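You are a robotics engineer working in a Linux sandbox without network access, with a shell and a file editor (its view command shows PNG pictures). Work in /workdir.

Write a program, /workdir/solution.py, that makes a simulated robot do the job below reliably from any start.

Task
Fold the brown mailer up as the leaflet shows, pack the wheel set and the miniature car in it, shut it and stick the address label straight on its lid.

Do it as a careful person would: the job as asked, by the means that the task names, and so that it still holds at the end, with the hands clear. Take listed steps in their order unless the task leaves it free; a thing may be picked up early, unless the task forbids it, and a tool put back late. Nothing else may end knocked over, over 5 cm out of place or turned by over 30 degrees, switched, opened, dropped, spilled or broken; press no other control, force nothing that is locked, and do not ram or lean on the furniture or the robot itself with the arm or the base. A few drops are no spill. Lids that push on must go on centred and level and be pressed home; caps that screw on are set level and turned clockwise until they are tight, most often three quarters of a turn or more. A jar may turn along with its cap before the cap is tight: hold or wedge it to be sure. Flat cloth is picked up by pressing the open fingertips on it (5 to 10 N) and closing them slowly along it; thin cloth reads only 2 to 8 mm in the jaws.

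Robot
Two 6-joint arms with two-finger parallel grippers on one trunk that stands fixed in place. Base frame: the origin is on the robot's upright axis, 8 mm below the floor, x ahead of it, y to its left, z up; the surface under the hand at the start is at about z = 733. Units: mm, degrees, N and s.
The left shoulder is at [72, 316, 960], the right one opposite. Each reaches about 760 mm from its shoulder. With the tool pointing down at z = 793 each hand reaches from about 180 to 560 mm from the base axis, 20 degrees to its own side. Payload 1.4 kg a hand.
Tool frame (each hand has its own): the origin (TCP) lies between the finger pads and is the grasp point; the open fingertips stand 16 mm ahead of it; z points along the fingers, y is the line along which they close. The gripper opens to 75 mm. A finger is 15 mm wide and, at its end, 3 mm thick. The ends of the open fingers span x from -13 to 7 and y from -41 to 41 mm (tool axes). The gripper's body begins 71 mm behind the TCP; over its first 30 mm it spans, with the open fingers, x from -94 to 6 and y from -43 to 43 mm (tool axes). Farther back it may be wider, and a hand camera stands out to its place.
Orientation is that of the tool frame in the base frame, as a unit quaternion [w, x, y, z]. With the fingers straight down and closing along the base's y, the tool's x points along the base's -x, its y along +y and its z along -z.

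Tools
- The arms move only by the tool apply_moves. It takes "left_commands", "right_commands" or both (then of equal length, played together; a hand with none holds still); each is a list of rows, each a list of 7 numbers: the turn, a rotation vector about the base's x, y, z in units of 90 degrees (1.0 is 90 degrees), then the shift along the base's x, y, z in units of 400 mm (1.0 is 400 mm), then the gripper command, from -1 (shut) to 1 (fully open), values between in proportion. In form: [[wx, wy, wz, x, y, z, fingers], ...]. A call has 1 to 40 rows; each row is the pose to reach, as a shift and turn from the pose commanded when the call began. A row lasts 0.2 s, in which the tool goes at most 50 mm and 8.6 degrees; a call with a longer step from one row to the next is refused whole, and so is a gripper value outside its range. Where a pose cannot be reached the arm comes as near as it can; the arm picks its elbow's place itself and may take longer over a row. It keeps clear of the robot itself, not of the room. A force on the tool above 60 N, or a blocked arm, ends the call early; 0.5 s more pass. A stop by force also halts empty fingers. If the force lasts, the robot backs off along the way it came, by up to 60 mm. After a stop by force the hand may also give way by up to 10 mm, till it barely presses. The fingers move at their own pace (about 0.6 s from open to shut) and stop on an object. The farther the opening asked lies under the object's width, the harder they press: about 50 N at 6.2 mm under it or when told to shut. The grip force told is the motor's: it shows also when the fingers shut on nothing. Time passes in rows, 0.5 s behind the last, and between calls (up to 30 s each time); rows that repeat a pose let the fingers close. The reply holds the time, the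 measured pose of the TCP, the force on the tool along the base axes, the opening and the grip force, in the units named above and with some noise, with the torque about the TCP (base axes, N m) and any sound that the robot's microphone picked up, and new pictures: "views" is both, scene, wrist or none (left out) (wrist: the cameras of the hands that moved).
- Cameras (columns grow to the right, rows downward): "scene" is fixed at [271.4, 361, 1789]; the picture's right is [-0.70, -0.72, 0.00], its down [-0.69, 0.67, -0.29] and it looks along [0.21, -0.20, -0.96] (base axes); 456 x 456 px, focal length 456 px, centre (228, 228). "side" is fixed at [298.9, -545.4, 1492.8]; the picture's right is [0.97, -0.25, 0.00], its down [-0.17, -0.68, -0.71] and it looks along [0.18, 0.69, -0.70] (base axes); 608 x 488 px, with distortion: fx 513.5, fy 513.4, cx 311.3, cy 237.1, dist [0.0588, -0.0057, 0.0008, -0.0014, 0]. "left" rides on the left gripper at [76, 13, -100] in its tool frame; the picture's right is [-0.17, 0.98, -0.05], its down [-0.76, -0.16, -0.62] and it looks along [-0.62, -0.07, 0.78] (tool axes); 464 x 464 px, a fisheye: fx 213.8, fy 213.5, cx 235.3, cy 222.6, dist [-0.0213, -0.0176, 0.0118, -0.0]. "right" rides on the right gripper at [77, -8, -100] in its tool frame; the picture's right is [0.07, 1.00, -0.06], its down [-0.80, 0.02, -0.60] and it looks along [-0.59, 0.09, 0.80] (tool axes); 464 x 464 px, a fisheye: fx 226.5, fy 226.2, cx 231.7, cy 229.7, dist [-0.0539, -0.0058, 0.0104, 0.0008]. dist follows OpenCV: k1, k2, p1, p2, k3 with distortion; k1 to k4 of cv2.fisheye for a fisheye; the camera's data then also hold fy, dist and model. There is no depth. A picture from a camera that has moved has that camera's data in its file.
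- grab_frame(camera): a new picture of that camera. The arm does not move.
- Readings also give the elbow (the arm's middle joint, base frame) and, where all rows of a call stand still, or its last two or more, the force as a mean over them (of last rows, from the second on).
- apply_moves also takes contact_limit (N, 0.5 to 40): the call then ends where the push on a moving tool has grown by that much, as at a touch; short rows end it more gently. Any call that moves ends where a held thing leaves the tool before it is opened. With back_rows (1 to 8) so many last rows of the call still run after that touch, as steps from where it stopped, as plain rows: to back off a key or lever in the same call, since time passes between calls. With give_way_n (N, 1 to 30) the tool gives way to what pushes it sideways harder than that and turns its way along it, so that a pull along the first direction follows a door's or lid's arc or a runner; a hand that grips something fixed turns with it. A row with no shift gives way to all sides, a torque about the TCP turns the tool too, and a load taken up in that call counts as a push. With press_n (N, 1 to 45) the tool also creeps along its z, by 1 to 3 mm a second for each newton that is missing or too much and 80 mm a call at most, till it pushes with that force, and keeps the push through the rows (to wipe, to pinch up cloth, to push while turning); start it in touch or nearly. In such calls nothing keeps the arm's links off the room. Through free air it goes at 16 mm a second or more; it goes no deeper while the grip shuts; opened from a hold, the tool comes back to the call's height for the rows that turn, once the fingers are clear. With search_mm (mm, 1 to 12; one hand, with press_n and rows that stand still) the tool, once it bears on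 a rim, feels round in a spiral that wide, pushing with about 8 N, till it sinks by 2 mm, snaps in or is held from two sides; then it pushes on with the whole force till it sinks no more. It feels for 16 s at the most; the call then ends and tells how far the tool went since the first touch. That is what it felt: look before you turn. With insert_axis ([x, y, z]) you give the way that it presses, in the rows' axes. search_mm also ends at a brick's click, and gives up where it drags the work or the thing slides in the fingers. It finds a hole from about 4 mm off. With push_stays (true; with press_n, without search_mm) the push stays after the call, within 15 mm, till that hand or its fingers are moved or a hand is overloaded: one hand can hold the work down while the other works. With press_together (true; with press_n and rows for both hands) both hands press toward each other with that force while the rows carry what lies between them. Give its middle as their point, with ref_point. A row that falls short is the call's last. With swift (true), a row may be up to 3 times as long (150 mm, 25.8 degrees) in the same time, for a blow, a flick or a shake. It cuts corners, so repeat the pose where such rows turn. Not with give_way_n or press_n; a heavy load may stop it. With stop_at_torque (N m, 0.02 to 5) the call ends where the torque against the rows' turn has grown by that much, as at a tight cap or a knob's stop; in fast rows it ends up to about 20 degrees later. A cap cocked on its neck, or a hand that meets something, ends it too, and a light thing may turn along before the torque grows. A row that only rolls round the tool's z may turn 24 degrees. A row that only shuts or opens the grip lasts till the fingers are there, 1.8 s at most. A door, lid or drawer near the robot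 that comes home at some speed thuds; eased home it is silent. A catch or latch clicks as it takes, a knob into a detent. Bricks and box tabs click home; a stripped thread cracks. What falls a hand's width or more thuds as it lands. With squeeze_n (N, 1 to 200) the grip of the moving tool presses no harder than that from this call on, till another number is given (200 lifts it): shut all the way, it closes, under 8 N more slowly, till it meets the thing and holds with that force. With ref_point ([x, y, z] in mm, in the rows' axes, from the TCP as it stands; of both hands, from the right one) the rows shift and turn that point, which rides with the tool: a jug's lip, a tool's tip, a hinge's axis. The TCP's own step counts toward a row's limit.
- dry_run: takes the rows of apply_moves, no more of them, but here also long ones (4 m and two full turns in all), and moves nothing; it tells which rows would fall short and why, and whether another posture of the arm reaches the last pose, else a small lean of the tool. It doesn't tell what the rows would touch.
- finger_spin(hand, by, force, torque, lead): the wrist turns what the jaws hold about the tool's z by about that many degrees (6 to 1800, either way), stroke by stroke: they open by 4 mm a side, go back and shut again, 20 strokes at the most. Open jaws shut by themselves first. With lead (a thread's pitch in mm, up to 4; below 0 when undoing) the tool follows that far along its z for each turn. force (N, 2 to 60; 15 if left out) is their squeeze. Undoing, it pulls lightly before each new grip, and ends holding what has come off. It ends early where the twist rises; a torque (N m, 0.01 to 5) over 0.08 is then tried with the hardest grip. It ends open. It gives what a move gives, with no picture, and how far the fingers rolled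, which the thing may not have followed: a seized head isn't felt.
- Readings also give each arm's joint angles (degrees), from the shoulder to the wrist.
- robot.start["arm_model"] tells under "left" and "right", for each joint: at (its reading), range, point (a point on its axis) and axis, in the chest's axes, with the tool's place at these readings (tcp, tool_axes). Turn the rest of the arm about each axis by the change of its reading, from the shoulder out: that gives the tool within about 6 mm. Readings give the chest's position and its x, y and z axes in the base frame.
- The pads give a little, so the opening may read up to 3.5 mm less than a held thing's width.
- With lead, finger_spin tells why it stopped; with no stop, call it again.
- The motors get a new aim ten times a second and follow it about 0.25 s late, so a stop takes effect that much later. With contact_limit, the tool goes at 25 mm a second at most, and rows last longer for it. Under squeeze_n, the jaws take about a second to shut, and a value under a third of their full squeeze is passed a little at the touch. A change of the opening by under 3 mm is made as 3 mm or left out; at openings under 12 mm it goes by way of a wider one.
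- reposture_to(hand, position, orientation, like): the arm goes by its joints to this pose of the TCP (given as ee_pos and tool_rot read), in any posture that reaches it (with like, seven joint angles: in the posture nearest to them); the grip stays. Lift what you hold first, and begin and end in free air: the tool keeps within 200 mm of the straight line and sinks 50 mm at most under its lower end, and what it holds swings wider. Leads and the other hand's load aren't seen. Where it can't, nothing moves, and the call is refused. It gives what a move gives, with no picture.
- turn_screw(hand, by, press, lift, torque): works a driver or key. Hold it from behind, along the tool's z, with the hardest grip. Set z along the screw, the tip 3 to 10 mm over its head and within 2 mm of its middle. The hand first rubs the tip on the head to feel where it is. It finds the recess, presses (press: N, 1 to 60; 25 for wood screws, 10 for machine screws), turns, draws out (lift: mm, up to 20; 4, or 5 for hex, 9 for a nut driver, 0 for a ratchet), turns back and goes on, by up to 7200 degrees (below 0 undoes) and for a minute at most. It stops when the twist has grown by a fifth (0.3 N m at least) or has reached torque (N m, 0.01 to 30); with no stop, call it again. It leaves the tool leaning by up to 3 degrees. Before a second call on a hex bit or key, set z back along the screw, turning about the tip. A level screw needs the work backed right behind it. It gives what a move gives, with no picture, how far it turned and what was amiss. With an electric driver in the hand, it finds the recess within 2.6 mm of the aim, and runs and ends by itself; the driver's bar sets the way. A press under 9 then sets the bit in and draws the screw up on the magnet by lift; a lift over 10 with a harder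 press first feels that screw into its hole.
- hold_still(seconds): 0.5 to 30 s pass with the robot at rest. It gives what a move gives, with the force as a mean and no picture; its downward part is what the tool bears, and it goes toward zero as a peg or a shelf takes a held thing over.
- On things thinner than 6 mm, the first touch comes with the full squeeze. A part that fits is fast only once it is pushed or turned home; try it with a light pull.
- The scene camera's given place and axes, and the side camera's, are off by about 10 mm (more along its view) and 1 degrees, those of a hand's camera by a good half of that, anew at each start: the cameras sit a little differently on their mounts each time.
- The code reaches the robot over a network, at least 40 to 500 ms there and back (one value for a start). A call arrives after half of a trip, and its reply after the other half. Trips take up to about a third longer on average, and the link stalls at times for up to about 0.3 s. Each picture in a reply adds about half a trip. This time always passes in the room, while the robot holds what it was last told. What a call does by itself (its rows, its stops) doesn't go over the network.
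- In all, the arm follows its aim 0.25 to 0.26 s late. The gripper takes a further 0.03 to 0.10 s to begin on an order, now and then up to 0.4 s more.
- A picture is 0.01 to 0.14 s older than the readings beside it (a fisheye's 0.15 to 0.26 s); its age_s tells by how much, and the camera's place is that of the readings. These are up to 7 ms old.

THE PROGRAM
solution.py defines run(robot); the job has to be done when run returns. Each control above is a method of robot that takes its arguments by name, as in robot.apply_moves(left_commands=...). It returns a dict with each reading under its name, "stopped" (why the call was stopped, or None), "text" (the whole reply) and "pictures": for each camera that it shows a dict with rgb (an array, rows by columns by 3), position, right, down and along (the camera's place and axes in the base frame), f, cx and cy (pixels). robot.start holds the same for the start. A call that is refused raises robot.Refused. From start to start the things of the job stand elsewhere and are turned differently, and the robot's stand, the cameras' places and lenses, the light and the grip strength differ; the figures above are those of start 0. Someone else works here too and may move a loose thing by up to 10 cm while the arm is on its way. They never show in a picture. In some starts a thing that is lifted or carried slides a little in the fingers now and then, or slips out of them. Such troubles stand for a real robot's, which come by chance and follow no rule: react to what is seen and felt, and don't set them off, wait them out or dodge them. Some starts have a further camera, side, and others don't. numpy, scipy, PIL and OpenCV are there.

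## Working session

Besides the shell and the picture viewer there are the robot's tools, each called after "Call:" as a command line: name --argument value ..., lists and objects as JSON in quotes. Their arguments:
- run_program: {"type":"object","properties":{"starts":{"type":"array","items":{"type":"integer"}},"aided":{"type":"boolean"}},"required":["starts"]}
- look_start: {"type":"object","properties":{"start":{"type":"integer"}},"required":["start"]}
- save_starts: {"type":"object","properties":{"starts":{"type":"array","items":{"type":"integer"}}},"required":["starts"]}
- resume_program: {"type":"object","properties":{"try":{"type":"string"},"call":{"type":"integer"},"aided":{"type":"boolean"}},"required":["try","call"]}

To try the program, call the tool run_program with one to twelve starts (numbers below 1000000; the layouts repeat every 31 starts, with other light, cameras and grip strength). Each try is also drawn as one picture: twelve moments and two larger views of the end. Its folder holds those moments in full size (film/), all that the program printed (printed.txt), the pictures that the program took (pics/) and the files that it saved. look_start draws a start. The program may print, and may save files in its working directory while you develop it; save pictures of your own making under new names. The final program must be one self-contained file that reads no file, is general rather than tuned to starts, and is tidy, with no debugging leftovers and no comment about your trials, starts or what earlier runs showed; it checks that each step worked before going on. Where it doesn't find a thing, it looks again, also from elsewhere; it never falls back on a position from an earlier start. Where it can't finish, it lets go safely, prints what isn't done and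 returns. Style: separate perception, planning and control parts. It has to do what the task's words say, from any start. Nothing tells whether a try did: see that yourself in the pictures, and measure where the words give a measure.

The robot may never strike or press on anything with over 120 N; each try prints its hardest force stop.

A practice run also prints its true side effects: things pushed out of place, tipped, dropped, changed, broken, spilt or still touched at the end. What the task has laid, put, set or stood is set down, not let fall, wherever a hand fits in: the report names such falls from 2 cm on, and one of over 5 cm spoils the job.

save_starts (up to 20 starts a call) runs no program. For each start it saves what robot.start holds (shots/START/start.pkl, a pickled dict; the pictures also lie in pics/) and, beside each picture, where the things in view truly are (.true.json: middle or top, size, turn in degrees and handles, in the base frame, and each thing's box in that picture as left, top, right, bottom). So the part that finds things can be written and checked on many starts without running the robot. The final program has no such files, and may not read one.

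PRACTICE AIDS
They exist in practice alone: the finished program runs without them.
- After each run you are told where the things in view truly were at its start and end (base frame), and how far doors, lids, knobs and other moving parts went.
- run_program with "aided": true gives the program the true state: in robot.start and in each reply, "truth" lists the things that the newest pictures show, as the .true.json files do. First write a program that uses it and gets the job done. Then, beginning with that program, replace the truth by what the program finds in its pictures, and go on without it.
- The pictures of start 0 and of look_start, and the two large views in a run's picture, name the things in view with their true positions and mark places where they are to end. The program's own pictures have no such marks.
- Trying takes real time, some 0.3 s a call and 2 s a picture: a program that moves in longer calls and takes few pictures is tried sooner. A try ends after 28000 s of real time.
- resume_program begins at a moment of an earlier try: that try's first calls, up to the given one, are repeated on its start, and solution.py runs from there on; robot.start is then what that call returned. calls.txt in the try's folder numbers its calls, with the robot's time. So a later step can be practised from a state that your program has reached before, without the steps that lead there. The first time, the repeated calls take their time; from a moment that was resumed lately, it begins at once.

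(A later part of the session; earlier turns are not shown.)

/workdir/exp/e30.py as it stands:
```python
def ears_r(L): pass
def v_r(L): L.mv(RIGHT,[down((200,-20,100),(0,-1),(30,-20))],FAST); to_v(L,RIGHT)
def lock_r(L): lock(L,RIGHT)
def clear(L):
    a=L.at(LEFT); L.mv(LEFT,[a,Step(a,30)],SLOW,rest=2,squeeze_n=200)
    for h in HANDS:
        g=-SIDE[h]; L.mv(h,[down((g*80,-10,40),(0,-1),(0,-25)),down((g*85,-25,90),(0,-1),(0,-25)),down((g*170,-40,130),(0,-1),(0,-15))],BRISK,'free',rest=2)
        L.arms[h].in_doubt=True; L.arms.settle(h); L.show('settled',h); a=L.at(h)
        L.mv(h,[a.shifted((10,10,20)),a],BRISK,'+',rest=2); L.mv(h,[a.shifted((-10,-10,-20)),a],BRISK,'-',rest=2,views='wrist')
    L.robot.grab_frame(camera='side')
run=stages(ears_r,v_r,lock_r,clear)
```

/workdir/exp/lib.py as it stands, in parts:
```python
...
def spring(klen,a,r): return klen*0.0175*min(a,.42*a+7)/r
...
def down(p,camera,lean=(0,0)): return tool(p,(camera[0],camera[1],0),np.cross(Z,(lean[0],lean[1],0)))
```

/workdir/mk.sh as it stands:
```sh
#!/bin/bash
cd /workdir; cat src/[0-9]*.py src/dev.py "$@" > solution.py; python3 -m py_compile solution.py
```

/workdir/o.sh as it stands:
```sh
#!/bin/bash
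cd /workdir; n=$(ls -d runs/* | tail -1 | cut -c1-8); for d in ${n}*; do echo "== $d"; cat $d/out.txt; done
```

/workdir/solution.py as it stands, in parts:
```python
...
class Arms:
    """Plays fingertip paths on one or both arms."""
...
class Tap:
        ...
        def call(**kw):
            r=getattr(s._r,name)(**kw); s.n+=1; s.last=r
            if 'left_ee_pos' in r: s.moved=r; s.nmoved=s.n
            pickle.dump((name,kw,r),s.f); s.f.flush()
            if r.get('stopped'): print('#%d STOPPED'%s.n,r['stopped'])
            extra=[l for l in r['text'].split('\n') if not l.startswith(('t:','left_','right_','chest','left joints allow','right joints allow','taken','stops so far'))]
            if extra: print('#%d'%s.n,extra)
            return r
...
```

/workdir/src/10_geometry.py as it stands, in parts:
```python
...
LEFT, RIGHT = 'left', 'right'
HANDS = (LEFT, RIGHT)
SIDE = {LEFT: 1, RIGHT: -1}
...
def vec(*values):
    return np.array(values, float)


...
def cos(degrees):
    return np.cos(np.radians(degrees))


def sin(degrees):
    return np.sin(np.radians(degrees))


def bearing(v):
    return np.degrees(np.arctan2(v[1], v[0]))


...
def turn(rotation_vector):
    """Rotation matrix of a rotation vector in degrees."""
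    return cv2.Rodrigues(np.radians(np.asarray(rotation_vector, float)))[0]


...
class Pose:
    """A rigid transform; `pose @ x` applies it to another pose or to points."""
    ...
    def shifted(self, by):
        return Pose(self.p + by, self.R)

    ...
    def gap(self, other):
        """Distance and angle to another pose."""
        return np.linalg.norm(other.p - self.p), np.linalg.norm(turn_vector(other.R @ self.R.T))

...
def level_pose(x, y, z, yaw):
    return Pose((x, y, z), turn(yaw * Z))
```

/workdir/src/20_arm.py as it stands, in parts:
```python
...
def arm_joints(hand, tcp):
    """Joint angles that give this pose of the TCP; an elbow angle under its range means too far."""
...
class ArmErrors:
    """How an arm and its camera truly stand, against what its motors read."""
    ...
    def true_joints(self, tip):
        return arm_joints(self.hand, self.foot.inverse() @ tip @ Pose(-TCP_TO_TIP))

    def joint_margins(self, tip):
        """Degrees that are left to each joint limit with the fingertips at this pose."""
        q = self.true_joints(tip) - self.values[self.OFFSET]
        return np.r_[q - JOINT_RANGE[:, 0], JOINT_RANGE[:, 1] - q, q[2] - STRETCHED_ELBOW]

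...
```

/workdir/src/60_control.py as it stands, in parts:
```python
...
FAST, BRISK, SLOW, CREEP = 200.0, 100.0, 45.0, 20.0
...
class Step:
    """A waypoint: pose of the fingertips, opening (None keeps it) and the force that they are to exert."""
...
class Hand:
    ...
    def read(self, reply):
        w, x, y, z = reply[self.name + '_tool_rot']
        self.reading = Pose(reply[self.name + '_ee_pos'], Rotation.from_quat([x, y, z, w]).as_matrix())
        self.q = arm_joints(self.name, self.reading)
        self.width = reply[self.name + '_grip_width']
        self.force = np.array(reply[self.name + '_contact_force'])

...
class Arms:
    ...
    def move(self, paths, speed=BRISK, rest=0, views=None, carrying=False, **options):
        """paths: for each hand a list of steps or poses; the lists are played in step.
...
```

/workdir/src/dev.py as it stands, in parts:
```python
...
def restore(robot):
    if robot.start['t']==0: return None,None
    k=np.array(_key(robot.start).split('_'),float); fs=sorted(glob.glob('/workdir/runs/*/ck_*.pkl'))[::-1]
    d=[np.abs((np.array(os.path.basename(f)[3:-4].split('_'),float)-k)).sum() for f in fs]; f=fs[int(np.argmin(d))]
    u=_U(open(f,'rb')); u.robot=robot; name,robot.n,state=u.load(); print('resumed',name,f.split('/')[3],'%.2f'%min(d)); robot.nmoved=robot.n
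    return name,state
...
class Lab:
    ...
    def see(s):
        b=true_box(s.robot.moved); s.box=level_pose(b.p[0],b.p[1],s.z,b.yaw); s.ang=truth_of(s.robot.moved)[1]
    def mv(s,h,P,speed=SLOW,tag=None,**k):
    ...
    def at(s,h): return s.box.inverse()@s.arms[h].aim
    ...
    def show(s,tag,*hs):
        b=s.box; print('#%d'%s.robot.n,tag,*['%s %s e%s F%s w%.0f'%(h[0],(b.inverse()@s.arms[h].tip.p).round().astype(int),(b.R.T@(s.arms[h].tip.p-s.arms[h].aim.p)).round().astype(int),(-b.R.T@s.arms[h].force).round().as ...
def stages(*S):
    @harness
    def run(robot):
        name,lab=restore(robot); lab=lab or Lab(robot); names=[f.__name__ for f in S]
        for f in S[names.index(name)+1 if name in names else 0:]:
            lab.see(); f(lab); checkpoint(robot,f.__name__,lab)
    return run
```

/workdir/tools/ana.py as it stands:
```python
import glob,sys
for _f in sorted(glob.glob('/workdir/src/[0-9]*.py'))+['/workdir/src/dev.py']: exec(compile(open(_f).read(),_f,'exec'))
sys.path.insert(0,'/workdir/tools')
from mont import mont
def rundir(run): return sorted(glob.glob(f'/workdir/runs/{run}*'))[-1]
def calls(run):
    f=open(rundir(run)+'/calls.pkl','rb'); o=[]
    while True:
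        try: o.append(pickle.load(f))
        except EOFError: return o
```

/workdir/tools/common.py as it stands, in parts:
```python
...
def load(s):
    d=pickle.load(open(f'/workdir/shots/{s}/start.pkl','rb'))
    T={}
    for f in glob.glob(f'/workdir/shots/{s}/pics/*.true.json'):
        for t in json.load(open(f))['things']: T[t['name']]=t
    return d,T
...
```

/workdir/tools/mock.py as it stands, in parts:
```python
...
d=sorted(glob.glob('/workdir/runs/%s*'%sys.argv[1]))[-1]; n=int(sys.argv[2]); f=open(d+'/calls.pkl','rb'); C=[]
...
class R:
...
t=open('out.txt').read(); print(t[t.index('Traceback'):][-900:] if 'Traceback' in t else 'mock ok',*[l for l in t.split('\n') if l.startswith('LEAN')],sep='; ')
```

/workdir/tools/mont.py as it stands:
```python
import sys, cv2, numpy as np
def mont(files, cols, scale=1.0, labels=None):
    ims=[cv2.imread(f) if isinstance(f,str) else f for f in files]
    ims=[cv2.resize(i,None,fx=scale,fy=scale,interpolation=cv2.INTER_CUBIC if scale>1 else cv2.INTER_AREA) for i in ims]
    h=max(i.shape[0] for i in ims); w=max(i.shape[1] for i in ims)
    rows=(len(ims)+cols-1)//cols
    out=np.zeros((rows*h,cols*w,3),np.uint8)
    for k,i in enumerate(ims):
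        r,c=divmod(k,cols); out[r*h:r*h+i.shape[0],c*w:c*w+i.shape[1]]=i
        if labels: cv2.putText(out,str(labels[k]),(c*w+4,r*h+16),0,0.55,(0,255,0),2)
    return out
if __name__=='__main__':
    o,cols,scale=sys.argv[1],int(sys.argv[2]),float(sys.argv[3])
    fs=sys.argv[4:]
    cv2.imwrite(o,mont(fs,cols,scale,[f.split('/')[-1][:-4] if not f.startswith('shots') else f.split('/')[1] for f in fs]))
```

```bash
cd /workdir && ./o.sh | sed 's/lfe=90 lO=90//; s/lT=89 lI=91//'
```

```text
== runs/052_start8
resumed ears_r 050_start8 0.10
#150 under r [219 -11   2] e[ 7 -3 -2] F[-4  3 -5] w0 box [418, 64, 719] -91 t0 B=87 F=88 lbe=90   rI=14
#151 up1 r [199  -5  22] e[ 5  3 -2] F[-1  0 -2] w0 box [418, 64, 720] -91 t0 B=88 F=88 lbe=90   rT=5 rI=30
#152 up r [100  -7 103] e[0 1 0] F[-1  0  2] w0 box [418, 64, 720] -91 t0 F=88 lbe=90   rfe=98 rO=70 rT=8 rI=34 rW=-1
#153 V r [75 -6 34] e[3 2 0] F[-1  1 -2] w46 box [418, 64, 719] -91 t0 F=88 lbe=90   rbe=101 rfe=98 rO=91 rT=13 rI=118
== checkpoint v_r call 153 t=386
#154 STOPPED stopped in row 1 (right hand): the held thing left the tool; the commanded pose is now the measured one
#154 ['stopped in row 1 (right hand): the held thing left the tool; the commanded pose is now the measured one']
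#156 flat r [80 -6 31] e[-5  2 11] F[-1  2 -3] w19 box [418, 65, 720] -91 t1 F=88 lbe=90   rbe=90 rfe=90 rO=90 rT=27 rI=134
#157 leant r [82  7 28] e[  2 -21   2] F[-2  8 -9] w19 box [418, 66, 719] -90 t0 F=88 lbe=90   rbe=90 rfe=90 rO=90 rT=36 rI=130
#158 shut r [85 11 26] e[  0 -17   0] F[-2  6 -6] w9 box [420, 66, 719] -89 t0 F=88 lbe=90   rbe=90 rfe=90 rO=90 rT=54 rI=125
#159 sq r [85 11 27] e[ -1 -17   5] F[ -4   9 -10] w9 box [420, 66, 719] -89 t0 F=88 lbe=90   rbe=90 rfe=90 rO=90 rT=57 rI=122
#160 F12 r [83 11 28] e[ -3 -17  11] F[ -5  14 -29] w9 box [420, 66, 719] -89 t0 F=88 lbe=90   rbe=90 rfe=90 rO=90 rT=58 rI=121
#161 F20 r [83 11 24] e[ -2 -17   7] F[ -5  15 -35] w9 box [420, 66, 719] -89 t0 F=89 lbe=90   rbe=90 rfe=90 rO=90 rT=59 rI=120
#162 F26 r [84 10 23] e[ -1 -18   6] F[ -5  15 -40] w9 box [420, 66, 719] -89 t0 F=89 lbe=90   rbe=90 rfe=90 rO=90 rT=59 rI=120
#163 F32 r [84 10 23] e[ -1 -18   6] F[ -6  19 -46] w9 box [420, 66, 719] -89 t0 F=89 lbe=90   rbe=90 rfe=90 rO=90 rT=60 rI=120
#164 STOPPED stopped in row 4 (right hand): the force on the tool passed its limit at 82 N (the readings are from after the stop); the commanded pose is now the measured one
#164 ['stopped in row 4 (right hand): the force on the tool passed its limit at 82 N (the readings are from after the stop); the commanded pose is now the measured one']
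#164 F38 r [82 13 15] e[0 0 0] F[-1  1 -6] w10 box [420, 67, 720] -89 t0 F=89 lbe=90   rbe=90 rfe=90 rO=90 rT=59 rI=120
#165 open r [80 15 14] e[  4 -13  -6] F[-1  2 -4] w30 box [420, 66, 719] -88 t0 F=89 lbe=90   rbe=89 rfe=89 rO=89 rT=51 rI=113
== checkpoint lock_r call 165 t=408
#167 free l [-169  -41  128] e[ 1 -1 -2] F[-1 -2  0] w30 box [420, 66, 719] -88 t0 B=88 F=89 lid=-1 lT=88 rbe=89 rfe=89 rO=89 rT=51 rI=113 rW=-1
#168 settled l [-170  -40  130] e[0 0 0] F[-1 -1  0] w30 box [420, 66, 719] -88 t0 B=88 F=89 lid=-1 lT=88 rbe=89 rfe=89 rO=89 rT=51 rI=113 rW=-1
#169 + l [-170  -41  128] e[ 0 -1 -2] F[-1 -1  0] w30 box [420, 66, 719] -88 t0 B=88 F=89 lid=-1 lT=88 rbe=89 rfe=89 rO=89 rT=50 rI=113 rW=-1
#170 - l [-169  -40  129] e[ 1  0 -1] F[1 1 1] w30 box [420, 66, 719] -88 t0 B=88 F=89 lid=-1 lT=88 rbe=89 rfe=89 rO=89 rT=50 rI=113 rW=-1
#171 free r [181 -53 117] e[ 11 -13 -13] F[ 1 -1  1] w30 box [335, -54, 799] -76 t47 B=88 F=89 lid=-1 lO=90 lI=91 rbe=89 rfe=89 rO=89 rT=42 rI=116 rW=-1
#172 settled r [174 -46 125] e[ 4 -6 -5] F[ 1 -2  0] w30 box [344, -45, 808] -78 t45 B=88 F=89 lid=-1 lI=91 rbe=89 rfe=89 rO=89 rT=42 rI=116 rW=-1
#173 + r [172 -43 129] e[ 2 -3 -1] F[-1  1  0] w30 box [348, -41, 811] -78 t44 B=88 F=89 lid=-1 lI=91 rbe=89 rfe=89 rO=89 rT=42 rI=116 rW=-1
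#174 - r [172 -43 127] e[ 2 -3 -3] F[0 0 0] w30 box [348, -43, 810] -78 t44 B=88 F=89 lid=-1 lO=90 rbe=89 rfe=89 rO=89 rT=42 rI=116 rW=-1
== checkpoint clear call 174 t=427
```

```bash
cd /workdir && for r in 046 047 048; do grep -v "stops so far" runs/${r}_start8/out.txt | sed 's/box.*lO/lO/' | cut -c1-130; done
```

```text
resumed palm 045_start8 0.10
#116 shut l [-87  17  19] e[-2 -1 -5] F[-2 -2  0] w8 lO=90 lT=58 lI=122 rbe=-21 rfe=-33
#117 F10 l [-85  17  19] e[ 1 -1  1] F[ -2   0 -12] w8 lO=90 lT=58 lI=122 rbe=-21 rfe=-33
#118 F20 l [-86  15  16] e[ 0 -3 -2] F[ -1   3 -24] w8 lO=90 lT=58 lI=121 rbe=-21 rfe=-33
#119 F30 l [-85  15  14] e[ 0 -3 -4] F[ -1   2 -32] w8 lO=90 lT=58 lI=121 rbe=-21 rfe=-33
#120 STOPPED stopped in row 5 (left hand): the arm was blocked; the commanded pose is now the measured one
#120 F38 l [-79  27  31] e[0 0 0] F[  1   4 -11] w8 lO=90 lT=58 lI=121 rbe=-21 rfe=-33
#121 STOPPED stopped in row 10 (left hand): the force on the tool passed its limit at 63 N (the readings are from after the stop);
#121 sq 8 l [-79  27  25] e[0 0 0] F[  2   5 -16] w9 lO=90 lT=92 lI=89 rbe=-21 rfe=-33
#122 open l [-77  14  12] e[-1 -4 -8] F[ 2  0 -2] w30 lO=90 lT=90 lI=90 rbe=-21 rfe=-33
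== checkpoint palm2 call 122 t=303
resumed palm 045_start8 0.10
#116 shut l [-87  27  18] e[-1 -3 -2] F[1 1 0] w8 lO=90 lT=58 lI=122 rbe=-21 rfe=-33
#117 sq 8 l [-87  27  17] e[-1 -3 -1] F[0 2 0] w9 lO=90 lT=60 lI=120 rbe=-21 rfe=-33
#118 F4 l [-86  26  16] e[-1 -4  3] F[ 1  4 -8] w9 lO=90 lT=60 lI=119 rbe=-21 rfe=-33
#119 F8 l [-85  27  16] e[ 0 -3  3] F[  1   5 -13] w9 lO=90 lT=61 lI=119 rbe=-21 rfe=-33
#120 F12 l [-85  27  16] e[ 1 -3  3] F[  1   5 -17] w9 lO=90 lT=61 lI=118 rbe=-21 rfe=-33
#121 F16 l [-85  26  13] e[ 1 -4  0] F[  1   3 -19] w9 lO=90 lT=62 lI=118 rbe=-21 rfe=-33
#122 F20 l [-85  25  10] e[ 0 -5 -3] F[  1   1 -23] w9 lO=90 lT=65 lI=115 rbe=-21 rfe=-33
#123 F24 l [-86  23   6] e[-1 -7 -7] F[ -1   1 -24] w9 lO=90 lT=68 lI=112 rbe=-21 rfe=-33
#124 F28 l [-85  24   5] e[ 0 -6 -8] F[ -1  -2 -29] w9 lO=90 lT=71 lI=109 rbe=-21 rfe=-33
{'stopped': None, 't': 302.6, 'left_ee_pos': [417.8, 81.9, 731.2], 'left_tool_rot': [0.33, 0.015, 0.944, 0.009], 'left_contact_for
#125 open l [-74  30  14] e[2 0 0] F[ 0  2 -1] w30 lO=89 lT=51 lI=110 rbe=-21 rfe=-33
== checkpoint palm2 call 125 t=306
resumed palm 045_start8 0.10
#116 shut l [-86  24  19] e[-1 -8 -7] F[-1  0  0] w8 lO=90 lT=57 lI=122 rbe=-21 rfe=-33
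#117 sq 8 l [-86  24  19] e[-1 -8 -5] F[-1  1  0] w9 lO=90 lT=59 lI=120 rbe=-21 rfe=-33
#118 F6 l [-86  25  18] e[ 0 -7 -3] F[ 0  5 -8] w9 lO=90 lT=60 lI=120 rbe=-21 rfe=-33
   lean [ 0.2  1.5 -1.3]
#119 F12 l [-84  25  19] e[ 1 -7 -2] F[  0   4 -16] w9 lO=90 lT=61 lI=119 rbe=-21 rfe=-33
   lean [ 0.1  1.4 -1.3]
#120 F18 l [-84  25  19] e[ 2 -7 -2] F[  0   6 -23] w9 lO=90 lT=62 lI=118 rbe=-21 rfe=-33
   lean [-0.1  1.4 -1.4]
#121 F24 l [-86  21  14] e[ -1 -11  -7] F[  0   3 -27] w9 lO=90 lT=64 lI=116 rbe=-21 rfe=-33
   lean [ 0.4  2.2 -1.4]
#122 F30 l [-85  22  14] e[  0 -10  -7] F[  1   3 -32] w9 lO=90 lT=69 lI=111 rbe=-21 rfe=-33
   lean [ 0.4  2.1 -1.3]
#123 ['heard: click, click']
#123 F36 l [-84  22  13] e[  1 -10  -8] F[ -2   4 -38] w9 lO=90 lT=80 lI=100 rbe=-21 rfe=-33
   lean [-0.   1.7 -1.1]
#124 open l [-78  33  19] e[-3  1 -1] F[1 0 1] w30 lO=90 lT=80 lI=100 rbe=-21 rfe=-33
== checkpoint palm2 call 124 t=306
```

```bash
cd /workdir && cat > exp/lib3.py <<'E'
def roll_step(h,s,w,lean,grip=0,f=(0,0),k=1,behind=0):
    g=-SIDE[h]; Rl=turn(np.cross(Z,(g*lean,0,0))); tilt=turn(np.cross(Z,(0,-20-27*k,0)))
    return Step(Pose(vec(g*(88.3+s),-8+38*k,w)+Rl@vec(g,0,0)*grip/2,Rl@tilt@down(Z,(0,-1)).R),grip,(g*f[0],0,f[1]),behind)
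def roll_in(L,h):
    S=lambda *a,**k: roll_step(h,*a,**k)
    def AB(a,b,f=(0,0)): d=vec(*b)-a; return S(*a,-bearing(d),min(75,np.hypot(*d)),f)
    def Q(lean,gap,F=0,w=20,behind=0,grip=0): t=S(2-gap*cos(lean),w+gap*sin(lean),lean,gap,(0,-F),behind=behind); t.grip=grip; return t
    L.mv(h,[S(145,45,30,k=0)],FAST); L.mv(h,[S(140,4,30,k=0),S(124,4,30,k=0),S(114,12,38,k=0),S(106,24,50,k=0)],SLOW)
    L.mv(h,[S(*x[:3],f=(-x[1]/150,x[0]/150),k=x[3]) for x in ((98,42,62,.1),(80,68,70,.4),(50,90,68,.8),(12,103,60,1))],SLOW,'up')
    P=[]
    for p in range(15,106,15):
        r=np.interp(p,[0,90,180],[40,36,42]); c=vec(np.interp(p,[0,90,135],[4,2,-2]),np.interp(p,[0,90,135],[68,66,68]))
        P.append(AB(c+r*vec(-sin(p),cos(p)),(np.interp(p,[15,45,135],[25,8,4]),np.interp(p,[15,90,135],[50,30,15])),(-2*cos(p),-2*sin(p))))
    P+=[AB((-34,48),(3,20),(1,-2)),AB((-28,38),(3,18),(2,-3))]
    L.mv(h,P,SLOW,'V'); L.arms[h].step.grip=0
    L.mv(h,[Q(l,9.7+48*max(0,sin(l)),3) for l in (37,30,22,15,7,0)],SLOW,'flat',rest=2,squeeze_n=20)
    L.mv(h,[Q(0,9.7,3)],SLOW,'shut',rest=5,squeeze_n=200)
    L.mv(h,[Q(0,9.7,12,behind=74)],SLOW,'sq',rest=2,squeeze_n=6)
    for F in (20,26,32,36,40,44):
        r=L.mv(h,[Q(0,9.7,F,behind=74)],SLOW,'F%d'%F,rest=8)
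        if r['stopped']: break
    L.mv(h,[Q(0,9.7),Q(0,40,grip=40)],SLOW,'open',rest=2,squeeze_n=200)
E
sed -i 's/^def v_r.*/def v_r(L): L.mv(RIGHT,[down((200,-20,100),(0,-1),(30,-20))],FAST); roll_in(L,RIGHT)/; s/^run=.*/run=stages(ears_r,v_r,clear)/' exp/e30.py; ./mk.sh exp/lib.py exp/lib2.py exp/lib3.py exp/e30.py; python3 tools/mock.py 050 147
```

```text
mock ok
```

Call:
resume_program --try "050_start8" --call 147 --aided true

```text
start 8: the program ran to its end; ended at 430 s after 25 calls; force stops 0; side effects: none; picture: runs/053_start8/film.png
truly, at the start (base frame, mm): brown mailer middle [442.0, -12.0, 719.0], turned -100.0 degrees; wheel set middle [705.0, 207.0, 727.0], turned -59.0 degrees; brown mailer inside top [446.0, -13.0, 721.0], turned -100.0 degrees; miniature car middle [430.0, 376.0, 728.0], turned 141.0 degrees; address label middle [439.0, -373.0, 793.0], turned -86.0 degrees; brown mailer left front ear middle [378.0, 109.0, 719.0], turned to -0.0 degrees (shut 90.0, open 0.0); brown mailer right front ear middle [341.0, -105.0, 719.0], turned to -0.0 degrees (shut 90.0, open 0.0); brown mailer left inner wall middle [474.0, 174.0, 719.0], turned to 0.0 degrees (shut 90.0, open 0.0); brown mailer left wall top middle [469.0, 140.0, 719.0], turned to 0.0 degrees (shut 90.0, open 0.0); brown mailer left outer wall middle [463.0, 106.0, 719.0], turned to -0.0 degrees (shut 90.0, open 0.0); brown mailer right wall top middle [416.0, -165.0, 719.0], turned to 0.0 degrees (shut 90.0, open 0.0); brown mailer right outer wall middle [422.0, -131.0, 719.0], turned to -0.0 degrees (shut 90.0, open 0.0); brown mailer right inner wall middle [410.0, -199.0, 719.0], turned to 0.0 degrees (shut 90.0, open 0.0); brown mailer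 front wall middle [359.0, 2.0, 719.0], turned to 0.0 degrees (shut 90.0, open 0.0); brown mailer right back ear middle [506.0, -134.0, 719.0], turned to 0.0 degrees (shut 90.0, open 0.0); brown mailer left back ear middle [543.0, 80.0, 719.0], turned to 0.0 degrees (shut 90.0, open 0.0)
truly, at the end (base frame, mm): brown mailer middle [418.0, 65.0, 719.0], turned -91.0 degrees; wheel set middle [705.0, 207.0, 727.0], turned -59.0 degrees; brown mailer inside top [422.0, 64.0, 721.0], turned -91.0 degrees; miniature car middle [430.0, 376.0, 728.0], turned 141.0 degrees; address label middle [439.0, -373.0, 793.0], turned -86.0 degrees; brown mailer right wall top middle [416.0, -21.0, 783.0], turned to 78.6 degrees (shut 90.0, open 0.0); brown mailer left wall top middle [420.0, 150.0, 783.0], turned to 88.1 degrees (shut 90.0, open 0.0); brown mailer right lid wing middle [472.0, -37.0, 835.0], turned to -1.0 degrees (shut 90.0, open 0.0); brown mailer left lid wing middle [476.0, 163.0, 835.0], turned to 0.3 degrees (shut 90.0, open 0.0); brown mailer left outer wall middle [420.0, 153.0, 751.0], turned to 89.6 degrees (shut 90.0, open 0.0); brown mailer right outer wall middle [416.0, -24.0, 751.0], turned to 89.7 degrees (shut 90.0, open 0.0); brown mailer right inner wall middle [416.0, -17.0, 753.0], turned to 100.6 degrees (shut 90.0, open 0.0); brown mailer left inner wall middle [420.0, 146.0, 752.0], turned to 91.2 degrees (shut 90.0, open 0.0); brown mailer lid middle [474.0, 63.0, 834.0], turned to -0.8 degrees (shut 90.0, open 0.0); brown mailer front wall middle [364.0, 66.0, 751.0], turned to 89.4 degrees (shut 90.0, open 0.0); brown mailer tuck flap middle [483.0, 63.0, 913.0], turned to -15.3 degrees (shut 90.0, open 0.0)
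truly, parts that move: brown mailer left front ear turns from 90 (shut) to 0 (open) degrees: -0 at the start, -0 to 89.6 on the way, 89.5 at the end; brown mailer right front ear turns from 90 (shut) to 0 (open) degrees: -0 at the start, -0 to 98.4 on the way, 90 at the end; brown mailer left inner wall turns from 90 (shut) to 0 (open) degrees: 0 at the start, 0 to 91.2 on the way, 91.2 at the end; brown mailer left wall top turns from 90 (shut) to 0 (open) degrees: 0 at the start, 0 to 89.3 on the way, 88.1 at the end; brown mailer left outer wall turns from 90 (shut) to 0 (open) degrees: -0 at the start, -0 to 90.1 on the way, 89.6 at the end; brown mailer right wall top turns from 90 (shut) to 0 (open) degrees: 0 at the start, 0 to 79.8 on the way, 78.6 at the end; brown mailer right outer wall turns from 90 (shut) to 0 (open) degrees: -0 at the start, -0 to 90.4 on the way, 89.7 at the end; brown mailer right inner wall turns from 90 (shut) to 0 (open) degrees: 0 at the start, 0 to 110 on the way, 100.6 at the end
```

```bash
cd /workdir && ./o.sh | sed 's/lfe=90 //; s/lO=90 //; s/lT=89 lI=91//'
```

```text
== runs/053_start8
resumed ears_r 050_start8 0.10
#151 up r [100  31 106] e[0 1 3] F[-1  0  2] w0 box [418, 64, 720] -91 t0 F=88 lbe=90  rbe=101 rO=72 rT=8 rI=33 rW=-1
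#152 V r [81 34 30] e[5 4 2] F[ 1 -1 -1] w37 box [418, 64, 719] -91 t0 lbe=90  rbe=94 rfe=94 rO=89 rT=68 rI=80 rW=-1
#153 flat r [84 32 23] e[-1  2  3] F[-2  0 -4] w10 box [418, 64, 719] -91 t0 F=88 lbe=90  rbe=90 rfe=90 rO=90 rT=69 rI=110
#154 shut r [85 32 22] e[-1  2  2] F[-1  2 -4] w9 box [418, 64, 719] -91 t0 F=88 lbe=90  rbe=90 rfe=90 rO=90 rT=71 rI=109
#155 sq r [84 33 23] e[-2  3  3] F[ -1   1 -13] w9 box [418, 64, 719] -91 t0 F=88 lbe=90  rbe=90 rfe=90 rO=90 rT=71 rI=109
#156 F20 r [84 33 23] e[-2  3  3] F[ -1   1 -20] w9 box [418, 64, 719] -91 t0 F=88 lbe=90  rbe=90 rfe=90 rO=90 rT=71 rI=109
#157 F26 r [87 32 19] e[ 1  2 -1] F[ -1   2 -25] w9 box [418, 64, 719] -91 t0 F=88 lbe=90  rbe=90 rfe=90 rO=90 rT=72 rI=108
#158 F32 r [87 32 19] e[ 1  2 -1] F[ -1   5 -31] w9 box [418, 64, 719] -91 t0 F=88 lbe=90  rbe=90 rfe=90 rO=90 rT=73 rI=107
#159 F36 r [86 32 19] e[ 1  2 -1] F[  0   3 -32] w9 box [418, 64, 719] -91 t0 F=88 lbe=90  rbe=90 rfe=90 rO=90 rT=76 rI=105
#160 ['heard: click, click']
#160 F40 r [86 33 19] e[ 0  3 -1] F[  2   1 -36] w9 box [418, 64, 719] -91 t0 F=88 lbe=90  rbe=90 rfe=90 rO=90 rT=80 rI=101
#161 STOPPED stopped in row 9 (right hand): the arm was blocked; the commanded pose is now the measured one
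#161 ['stopped in row 9 (right hand): the arm was blocked; the commanded pose is now the measured one']
#161 F44 r [87 34 21] e[0 0 0] F[-1  0 -8] w9 box [419, 64, 720] -92 t0 F=88 lbe=90  rbe=90 rfe=90 rO=90 rT=80 rI=100
#162 open r [80 28 16] e[ 9 -2 -4] F[-2  0 -3] w40 box [418, 64, 720] -91 t0 B=88 lbe=90  rbe=90 rfe=90 rO=90 rT=79 rI=101
== checkpoint v_r call 162 t=411
#164 free l [-168  -43  127] e[ 2 -3 -3] F[-1  1  0] w30 box [418, 65, 719] -91 t0 B=89 F=89 lid=-1 lT=88 rbe=90 rfe=90 rO=90 rT=79 rI=101 rW=-1
#165 settled l [-169  -41  129] e[ 1 -1 -1] F[ 0 -2  1] w30 box [418, 65, 719] -91 t0 B=89 F=89 lid=-1 lT=88 rbe=90 rfe=90 rO=90 rT=79 rI=101 rW=-1
#166 + l [-169  -40  130] e[1 0 0] F[-1 -1 -1] w30 box [418, 65, 719] -91 t0 B=89 F=89 lid=-1 lT=88 rbe=90 rfe=90 rO=90 rT=79 rI=101 rW=-1
#167 - l [-171  -41  128] e[-1 -1 -2] F[0 1 1] w30 box [418, 65, 719] -91 t0 B=89 F=89 lid=-1 lT=88 rbe=90 rfe=90 rO=90 rT=79 rI=101 rW=-1
#168 free r [178 -51 114] e[  8 -11 -16] F[1 0 1] w40 box [418, 65, 719] -91 t0 lbe=90 lT=88 lI=91 rbe=90 rfe=90 rO=90 rT=79 rI=101 rW=-1
#169 settled r [171 -43 126] e[ 1 -3 -4] F[ 1 -2  1] w40 box [418, 65, 719] -91 t0 lbe=90 lT=88 lI=91 rbe=90 rfe=90 rO=90 rT=79 rI=101 rW=-1
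#170 + r [170 -39 130] e[0 1 0] F[-1  0 -1] w40 box [418, 65, 719] -91 t0 lbe=90 lT=88 lI=91 rbe=90 rfe=90 rO=90 rT=79 rI=101 rW=-1
#171 - r [171 -40 128] e[ 1  0 -2] F[0 1 1] w40 box [418, 65, 719] -91 t0 lT=88 lI=91 rbe=90 rfe=90 rO=90 rT=79 rI=101 rW=-1
== checkpoint clear call 171 t=429
```

```bash
cd /workdir && cat > /tmp/a.py <<'E'
exec(open('/workdir/tools/ana.py').read())
import re
def pose(r,h):
    w,x,y,z=r[h+'_tool_rot']; return Pose(r[h+'_ee_pos'],Rotation.from_quat([x,y,z,w]).as_matrix())
class Rb: pass
for run,h,sel in (('053',RIGHT,range(12,15)),('052',RIGHT,range(15,18)),('046',LEFT,range(4,6)),('048',LEFT,range(8,9)),('049',RIGHT,range(10,12))):
  C=calls(run); rb=Rb(); rb.start=C[0][2]; L=restore(rb)[1]; cmd=L.arms[h].command
  for i,(n,kw,r) in enumerate(C):
    if n!='apply_moves' or h+'_commands' not in kw: continue
    k=int(re.search(r'row (\d+)',r['stopped']).group(1))-1 if r['stopped'] else -1
    row=np.array(kw[h+'_commands'][k]); cmd=Pose(cmd.p+row[3:6]*400,turn(row[:3]*90)@cmd.R)
    p=pose(C[i-1][2] if r['stopped'] else r,h)
    if i in sel: print(run,i,len(kw[h+'_commands']),np.array(p.gap(cmd)),arm_joints(h,cmd)-arm_joints(h,p),(r['stopped'] or '')[11:60])
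    if r['stopped']: cmd=pose(r,h)
E
python3 /tmp/a.py | grep -v resumed; grep -l "was blocked" runs/*/out.txt
```

```text
053 12 9 [192.1  34.2] [-0.6 10.6  5.7 17.1 -8.2  0.4] 
053 13 9 [212.4  38.2] [-0.6 11.8  6.2 19.4 -8.9  0.5] 
053 14 9 [233.3  42.1] [-0.6 13.1  7.  21.1 -9.6  0.4] row 9 (right hand): the arm was blocked; the comm
052 15 5 [137.7  21.2] [-1.9 10.8  3.6  6.3 -4.3 -0.2] 
052 16 5 [167.4  27. ] [-2.3 12.4  4.6  9.2 -6.5 -0.3] 
052 17 5 [198.9  32.8] [-2.3 14.4  5.7 11.8 -7.5 -0.3] row 4 (right hand): the force on the tool passed 
046 4 5 [185.7  35.2] [-0.2  9.2  5.6 19.2 -9.4  0.1] 
046 5 5 [235.1  45.3] [ -0.2  11.8   7.2  24.8 -12.1   0.2] row 5 (left hand): the arm was blocked; the comma
048 8 5 [174.   31.2] [-0.6 10.   5.  15.9 -4.3  0. ] 
049 10 11 [221.5  50.3] [10.1 22.1 -9.6 37.1 12.9  2.7] row 6 (right hand): the force on the tool passed 
049 11 20 [186.9  42.7] [ 8.2 17.6 -8.1 33.8  8.9  3.6] row 12 (right hand): the arm was blocked; the com
runs/042_start8/out.txt
runs/046_start8/out.txt
runs/049_start8/out.txt
runs/053_start8/out.txt
```

```bash
cd /workdir
cat tools/common.py; cat > /tmp/a.py <<'E'
import json,glob,numpy as np
for s in range(31):
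    T={}
    for f in glob.glob(f'/workdir/shots/{s}/**/*.true.json',recursive=True):
        j=json.load(open(f)); j=j if isinstance(j,list) else j.get('things',j)
        for t in j: T[t['name']]=t
    if s==8: print([T[k] for k in ('wheel set','miniature car','address label')]); print([k for k in T if 'mailer' not in k])
    o=''
    for k in ('brown mailer','wheel set','miniature car','address label'):
        t=T.get(k)
        if not t: o+=' | -'; continue
        c=t['centre']; d=np.array(c[:2])-(60,300 if k!='address label' else -300)
        o+=' | %d,%d y%d'%(c[0],c[1],t['yaw'])+('' if k=='brown mailer' else ' r%d rel%d'%(np.hypot(*d),(t['yaw']-np.degrees(np.arctan2(d[1],d[0]))+90)%180-90))
    print(s,o)
E
python3 /tmp/a.py
```

```text
import json,glob,pickle,numpy as np,cv2
def load(s):
    d=pickle.load(open(f'/workdir/shots/{s}/start.pkl','rb'))
    T={}
    for f in glob.glob(f'/workdir/shots/{s}/pics/*.true.json'):
        for t in json.load(open(f))['things']: T[t['name']]=t
    return d,T
def project(p,P):
    P=np.asarray(P,float); sh=P.shape[:-1]
    Q=(P.reshape(-1,3)-np.array(p['position']))@np.array([p['right'],p['down'],p['along']]).T
    x,y,z=Q.T
    m=p.get('model'); f=p['f']; fy=p.get('fy',f)
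    if m=='fisheye':
        r=np.hypot(x,y)+1e-9; th=np.arctan2(r,z); k=p['dist']
        td=th*(1+k[0]*th**2+k[1]*th**4+k[2]*th**6+k[3]*th**8)
        u,v=x/r*td,y/r*td
    else:
        u,v=x/z,y/z
        if m=='radial':
            k1,k2,p1,p2,k3=p['dist']; r2=u*u+v*v; g=1+k1*r2+k2*r2**2+k3*r2**3
            u,v=u*g+2*p1*u*v+p2*(r2+2*u*u),v*g+p1*(r2+2*v*v)+2*p2*u*v
    return np.stack([u*f+p['cx'],v*fy+p['cy']],-1).reshape(sh+(2,))
def warp(p,P,interp=cv2.INTER_CUBIC):
    uv=(project(p,P)-0.5).astype(np.float32)
    return cv2.remap(np.ascontiguousarray(p['rgb'][...,::-1]),uv[...,0],uv[...,1],interp)
0  | 445,130 y115 | 459,433 y173 r420 rel-25 | 298,484 y-175 r300 rel-32 | 509,-213 y-112 r457 rel57
1  | 363,183 y138 | 241,414 y87 r213 rel54 | 379,397 y-36 r333 rel-52 | 514,-137 y-84 r482 rel76
2  | 394,108 y-122 | 490,399 y-89 r441 rel78 | 362,407 y138 r320 rel-61 | 482,-283 y-48 r422 rel-50
3  | 505,-25 y13 | 537,382 y-73 r483 rel-82 | 674,226 y-24 r618 rel-17 | 567,-339 y-70 r508 rel-65
4  | 443,-83 y84 | 380,141 y-25 r357 rel1 | 541,326 y157 r481 rel-26 | 382,-356 y-125 r326 rel64
5  | 388,44 y-102 | 570,194 y-36 r520 rel-24 | 314,295 y-91 r254 rel-89 | 550,-240 y-88 r493 rel85
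6  | 502,-43 y12 | 430,364 y-134 r375 rel36 | 316,298 y-117 r256 rel63 | 560,-313 y-107 r500 rel74
7  | 486,136 y-70 | 420,431 y-83 r383 rel77 | 621,386 y-155 r567 rel16 | 699,-38 y-77 r690 rel80
[{'name': 'wheel set', 'centre': [705.0, 207.0, 727.0], 'size': [68.0, 45.0, 18.0], 'yaw': -59.0, 'tilt': 0, 'foot_top_z': [718.0, 736.0], 'box': [202, 262, 234, 282]}, {'name': 'miniature car', 'centre': [430.0, 376.0, 728.0], 'size': [72.0, 31.0, 19.0], 'yaw': 141.0, 'tilt': 0, 'foot_top_z': [718.0, 737.0], 'box': [288, 160, 329, 199]}, {'name': 'address label', 'centre': [439.0, -373.0, 793.0], 'size': [54.0, 80.0, 0.0], 'yaw': -86.0, 'tilt': 0, 'foot_top_z': [793.0, 794.0], 'box': [-5, 187, 18, 216]}]
['wheel set', 'miniature car', 'address label']
8  | 442,-12 y-100 | 705,207 y-59 r651 rel-50 | 430,376 y141 r377 rel-50 | 439,-373 y-86 r385 rel-75
9  | 429,7 y-118 | 565,249 y174 r507 rel0 | 377,277 y66 r317 rel70 | 524,-388 y-67 r472 rel-56
10  | 396,-80 y-57 | 470,171 y60 r429 rel77 | 594,277 y-48 r534 rel-45 | 545,-347 y-119 r487 rel66
11  | 360,-154 y-109 | 396,145 y57 r370 rel81 | 509,190 y-18 r462 rel-4 | 409,-500 y-131 r402 rel78
12  | 364,28 y-102 | 583,152 y135 r543 rel-29 | 521,295 y24 r461 rel24 | 413,-444 y-90 r381 rel-67
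13  | 559,182 y76 | 706,406 y-8 r654 rel-17 | 394,456 y45 r368 rel19 | 549,-189 y-86 r501 rel81
14  | 472,39 y95 | 547,334 y-2 r488 rel-5 | 265,401 y156 r228 rel-50 | 510,-289 y-52 r450 rel-53
15  | 425,127 y-52 | 589,448 y-33 r549 rel-48 | 354,407 y24 r312 rel4 | 516,-210 y-79 r464 rel89
16  | 341,-96 y-107 | 421,283 y-32 r361 rel-29 | 472,126 y-130 r447 rel72 | 402,-372 y-72 r349 rel-60
17  | 489,-57 y47 | 468,274 y-106 r408 rel77 | 522,161 y103 r482 rel-60 | 579,-485 y-102 r550 rel-82
18  | 426,41 y-85 | 647,199 y-141 r595 rel48 | 641,394 y3 r588 rel-6 | 585,-258 y-67 r526 rel-71
19  | 366,-92 y-75 | 377,192 y-88 r334 rel-69 | 277,224 y96 r229 rel-64 | 364,-383 y-122 r315 rel73
20  | 491,-28 y-40 | 522,263 y92 r463 rel-83 | 461,190 y-33 r415 rel-17 | 478,-405 y-135 r430 rel59
21  | 554,22 y130 | 403,402 y26 r357 rel9 | 516,338 y-58 r457 rel-62 | 417,-280 y-103 r357 rel73
22  | 398,82 y-118 | 363,303 y92 r303 rel-88 | 436,453 y50 r405 rel27 | 415,-287 y-106 r355 rel71
23  | 291,31 y-87 | 435,450 y-43 r403 rel-64 | 356,327 y85 r297 rel79 | 420,-295 y-80 r360 rel-80
24  | 381,20 y162 | 526,185 y81 r479 rel-85 | 409,296 y40 r349 rel40 | 385,-403 y-96 r340 rel-78
25  | 425,-39 y-116 | 595,215 y-139 r541 rel50 | 470,261 y-164 r411 rel21 | 330,-469 y-96 r318 rel-63
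26  | 497,304 y127 | 420,551 y60 r438 rel25 | 322,513 y-117 r337 rel23 | 648,-175 y-115 r601 rel52
27  | 339,9 y-112 | 541,217 y63 r488 rel72 | 354,259 y146 r296 rel-26 | 435,-402 y-131 r388 rel64
28  | 483,93 y-168 | 367,301 y179 r307 rel-1 | 494,321 y42 r434 rel39 | 555,-312 y-89 r495 rel-87
29  | 428,20 y118 | 550,220 y-86 r496 rel-76 | 306,269 y83 r247 rel-89 | 289,-434 y-103 r265 rel-72
30  | 456,-43 y44 | 486,219 y-127 r433 rel63 | 733,166 y-135 r686 rel56 | 346,-408 y-92 r305 rel-71
```

```bash
cd /workdir && cat > exp/e31.py <<'E'
def clear(L): pass
def pick(L,c,yaw,width,shift):
    A=L.arms; h=LEFT; best=[]
    for flip in (0,180):
      for lean in (30,36,42,48):
        for dy in (0,-8,8,-16,16):
          for roll in (0,-5,5,-10,10):
            d=vec(cos(yaw+flip+dy),sin(yaw+flip+dy),0); t=down(vec(*c,L.z+7+abs(roll)*.5)+d*shift,d,d*lean); t.R=turn(d*roll)@t.R
            m=min(A[h].errors.joint_margins(x).min() for x in (t,t.shifted(50*Z)))
            if m>4: best.append((abs(lean-30)+abs(dy)+2*abs(roll)-.05*m,lean,dy,roll,flip,t))
    b=min(best,key=lambda x:x[0]); t=b[-1]; print('grasp',b[:-1])
    A.move({h:[Step(t.shifted(70*Z),75)]},FAST); A.move({h:[t]},BRISK,rest=1); A.move({h:[Step(t,0)]},rest=5,squeeze_n=20); L.show('grasped',h)
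    A.move({h:[t.shifted(15*Z)]},SLOW,carrying=True); return b[1]
def place(L,u,width,lean):
    h=LEFT; t=down((u,-3+(lean-30)*1.3,12),(0,-1),(0,-lean))
    L.mv(h,[Pose((-200,0,40),t.R),Pose((-190,-20,90),t.R),Pose((u,-20,90),t.R)],BRISK,carrying=True); L.mv(h,[t.shifted(55*Z),t],SLOW,'placed',rest=2,carrying=True)
    L.mv(h,[Step(t.shifted(-2*Z),0,-3*Z)],SLOW,rest=1); L.mv(h,[Step(t,width+10)],SLOW,rest=3,squeeze_n=200); L.mv(h,[t.shifted(50*Z),Pose((u,-20,90),t.R),Pose((-190,-20,110),t.R)],BRISK,'out')
def goods(L):
    L.mv(RIGHT,[down((330,-60,160),(0,-1),(0,-15))],FAST)
    place(L,30,31,pick(L,(430,376),141,31,9)); place(L,-25,45,pick(L,(705,207),-59,45,0))
    L.robot.grab_frame(camera='side')
def grip_wall(L,h,F=12):
    g=-SIDE[h]; t=down((g*85,-5,40),(0,-1),(0,-28)); t.R=turn(np.cross(Z,(g*5,0,0)))@t.R
    L.mv(h,[Step(Pose((g*150,-25,110),t.R),36),Pose((g*88,-15,85),t.R)],FAST); L.mv(h,[t],BRISK); L.mv(h,[Step(t,0)],rest=3,squeeze_n=200); L.mv(h,[Step(t,0,-F*Z)],SLOW,'wall held')
def free_wall(L,h):
    g=-SIDE[h]; t=L.at(h); L.mv(h,[t,Step(t,36)],rest=2); L.mv(h,[Pose((g*88,-15,85),t.R),Pose((g*180,-25,110),t.R)],BRISK)
def flap(L):
    grip_wall(L,RIGHT); h=LEFT; g=-1; L.see()
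    def P(a,grip=0,lid=0,out=0):
        hinge=vec(0,53.5-103.6*sin(lid),64.7+103.6*cos(lid)); t=down((g*(35+out),0,32+out*.7),(-g,0),(g*55,0)); R=turn(X*a)
        return Step(Pose(hinge+R@t.p,R@t.R),grip)
    L.mv(h,[P(-8,50,out=110)],FAST); L.mv(h,[P(-8,50)],BRISK); L.mv(h,[P(-8)],SLOW,'pinched',rest=3)
    L.mv(h,[P(a,lid=-a/10) for a in range(0,121,10)],BRISK,'turned',rest=22); L.robot.grab_frame(camera='side')
    L.mv(h,[P(a,lid=-a/30) for a in (110,100,90,80)],BRISK); L.mv(h,[P(80,40)],SLOW,rest=2); L.mv(h,[P(80,40,out=110)],BRISK,'off')
    L.mv(h,[P(0,75,out=130)],FAST)
def wing(L,h):
    g=-SIDE[h]
    def W(a,r=44,f=1,out=0):
        u=77+r*cos(a)+4*sin(a)+out; v=53.5-r*sin(a)+4*cos(a); gap=75 if a<90 else min(75,np.interp(a,[90,110],[75,56])-v)
        return Step(down((g*u,v+gap/2,116+out*.6),(-g,0),(g*55,0)),gap,(-g*f*spring(93,max(a,0),r)*sin(a),0,0))
    L.mv(h,[W(-20,out=60)],FAST); L.mv(h,[W(-20)],BRISK)
    L.mv(h,[W(a) for a in range(0,46,15)],SLOW,'45'); L.mv(h,[W(a) for a in range(60,91,15)],SLOW,'90'); L.mv(h,[W(a) for a in range(100,131,10)],SLOW,'130')
    L.mv(h,[W(a) for a in range(140,161,10)],SLOW,'160',rest=25); L.robot.grab_frame(camera='side')
    L.mv(h,[W(a,f=0) for a in range(150,89,-15)]+[W(90,f=0,out=80)],SLOW,'off')
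def wing_l(L): wing(L,LEFT)
def wing_r(L):
    grip_wall(L,LEFT); free_wall(L,RIGHT); L.see(); wing(L,RIGHT); L.robot.grab_frame(camera='side')
run=stages(clear,goods,flap,wing_l,wing_r)
E
./mk.sh exp/lib.py exp/lib2.py exp/lib3.py exp/e31.py; python3 tools/mock.py 053 171; grep grasp /tmp/mock/out.txt | cut -c1-80
```

```text
mock ok; LEAN left None 6; LEAN left turned 19; LEAN left None 15; LEAN left None 5; LEAN right 130 6; LEAN right 160 8; LEAN right off 7
grasp (np.float64(-2.565430880748794), 30, 0, 0, 0)
#175 grasped l [-318   -5    2] e[-1 -3 -5] F[1 0 0] w0 box [418, 65, 719] -91 t
grasp (np.float64(33.14418864451755), 48, 16, 0, 180)
#184 grasped l [-151  282    2] e[-2 -2 -5] F[1 0 0] w0 box [418, 65, 719] -91 t
```

```bash
cd /workdir && cat > /tmp/a.py <<'E'
exec(open('/workdir/tools/ana.py').read()); exec(open('/workdir/exp/lib.py').read())
np.set_printoptions(precision=0)
for y in (65,0):
  box=level_pose(418,y,718,-90)
  for h in HANDS:
    g=-SIDE[h]; E=ArmErrors(h)
    for lean in (40,55):
      def P(a,lid=0):
        hinge=vec(0,53.5-103.6*sin(lid),64.7+103.6*cos(lid)); t=down((g*35,0,32),(-g,0),(g*lean,0)); R=turn(X*a)
        return Pose(hinge+R@t.p,R@t.R)
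      print(y,h,lean,*[E.true_joints(box@P(a,-a/10)) for a in (-8,60,90,120)])
    print('  wing',*[E.true_joints(box@down((g*u,45,116),(-g,0),(g*55,0))) for u in (120,37)])
E
python3 /tmp/a.py
```

```text
65 left 40 [ 6. 40. 77. 65. 49. 98.] [  9.  20. 144. -47.  58.  95.] [  10.   48.  146. -104.   60.   90.] [   9.   75.  125. -137.   58.   85.]
65 left 55 [ 3. 42. 85. 57. 35. 96.] [  4.  29. 136. -48.  39.  93.] [  4.  49. 137. -96.  39.  90.] [   4.   70.  121. -128.   39.   87.]
  wing [-8. 50. 91. 50. 36. 76.] [  3.  46. 100.  30.  35.  96.]
65 right 40 [ 23.  44.  71.  54.  51. 119.] [ 31.  27. 133. -47.  78. 105.] [ 32.  49. 135. -94.  82.  90.] [  30.   74.  117. -123.   77.   75.]
65 right 55 [ 20.  42.  86.  32.  37. 124.] [ 25.  35. 128. -53.  58. 104.] [ 25.  50. 128. -89.  60.  90.] [  24.   68.  115. -114.   57.   76.]
  wing [ 10.  45. 102.  19.  36. 107.] [ 21.  47. 100.   6.  40. 124.]
0 left 40 [ 15.  41.  76.  58.  50. 109.] [ 21.  23. 140. -48.  69. 101.] [  22.   48.  142. -100.   72.   90.] [  20.   74.  123. -131.   68.   79.]
0 left 55 [ 12.  40.  87.  43.  35. 111.] [ 15.  31. 134. -52.  49. 100.] [ 15.  49. 134. -93.  50.  90.] [  15.   69.  120. -121.   48.   80.]
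  wing [ 1. 46. 98. 34. 35. 91.] [ 12.  45. 102.  16.  37. 111.]
0 right 40 [ 15.  41.  76.  58.  50. 109.] [ 21.  23. 140. -48.  69. 101.] [  22.   48.  142. -100.   72.   90.] [  20.   74.  123. -131.   68.   79.]
0 right 55 [ 12.  40.  87.  43.  35. 111.] [ 15.  31. 134. -52.  49. 100.] [ 15.  49. 134. -93.  50.  90.] [  15.   69.  120. -121.   48.   80.]
  wing [ 1. 46. 98. 34. 35. 91.] [ 12.  45. 102.  16.  37. 111.]
```

```bash
cd /workdir && python3 - <<'E'
s=open('exp/e31.py').read()
s=s.replace("[P(a,lid=-a/10) for a in range(0,121,10)]","[P(a,lid=a*.62) for a in np.linspace(0,82,9)]")
s=s.replace("""[P(a,lid=-a/30) for a in (110,100,90,80)],BRISK); L.mv(h,[P(80,40)],SLOW,rest=2); L.mv(h,[P(80,40,out=110)],BRISK,'off')""",
"""[P(80,lid=l) for l in (35,20,5,-8)],BRISK,'back'); L.mv(h,[P(74,lid=5),P(74,50,lid=5)],SLOW,rest=2); L.mv(h,[P(74,50,5,out=110)],BRISK,'off')""")
s=s.replace("down((g*u,v+gap/2,116+out*.6),(-g,0),(g*55,0))","down((g*u,v+gap/2,116+out*.6),(-g,0),(g*55,-5))")
open('exp/e31.py','w').write(s)
E
./mk.sh exp/lib.py exp/lib2.py exp/lib3.py exp/e31.py; python3 tools/mock.py 053 171
```

```text
mock ok; LEAN left None 6; LEAN left turned 9; LEAN left back 5; LEAN left None 5; LEAN right 90 5; LEAN right 130 8; LEAN right 160 10; LEAN right off 9
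```

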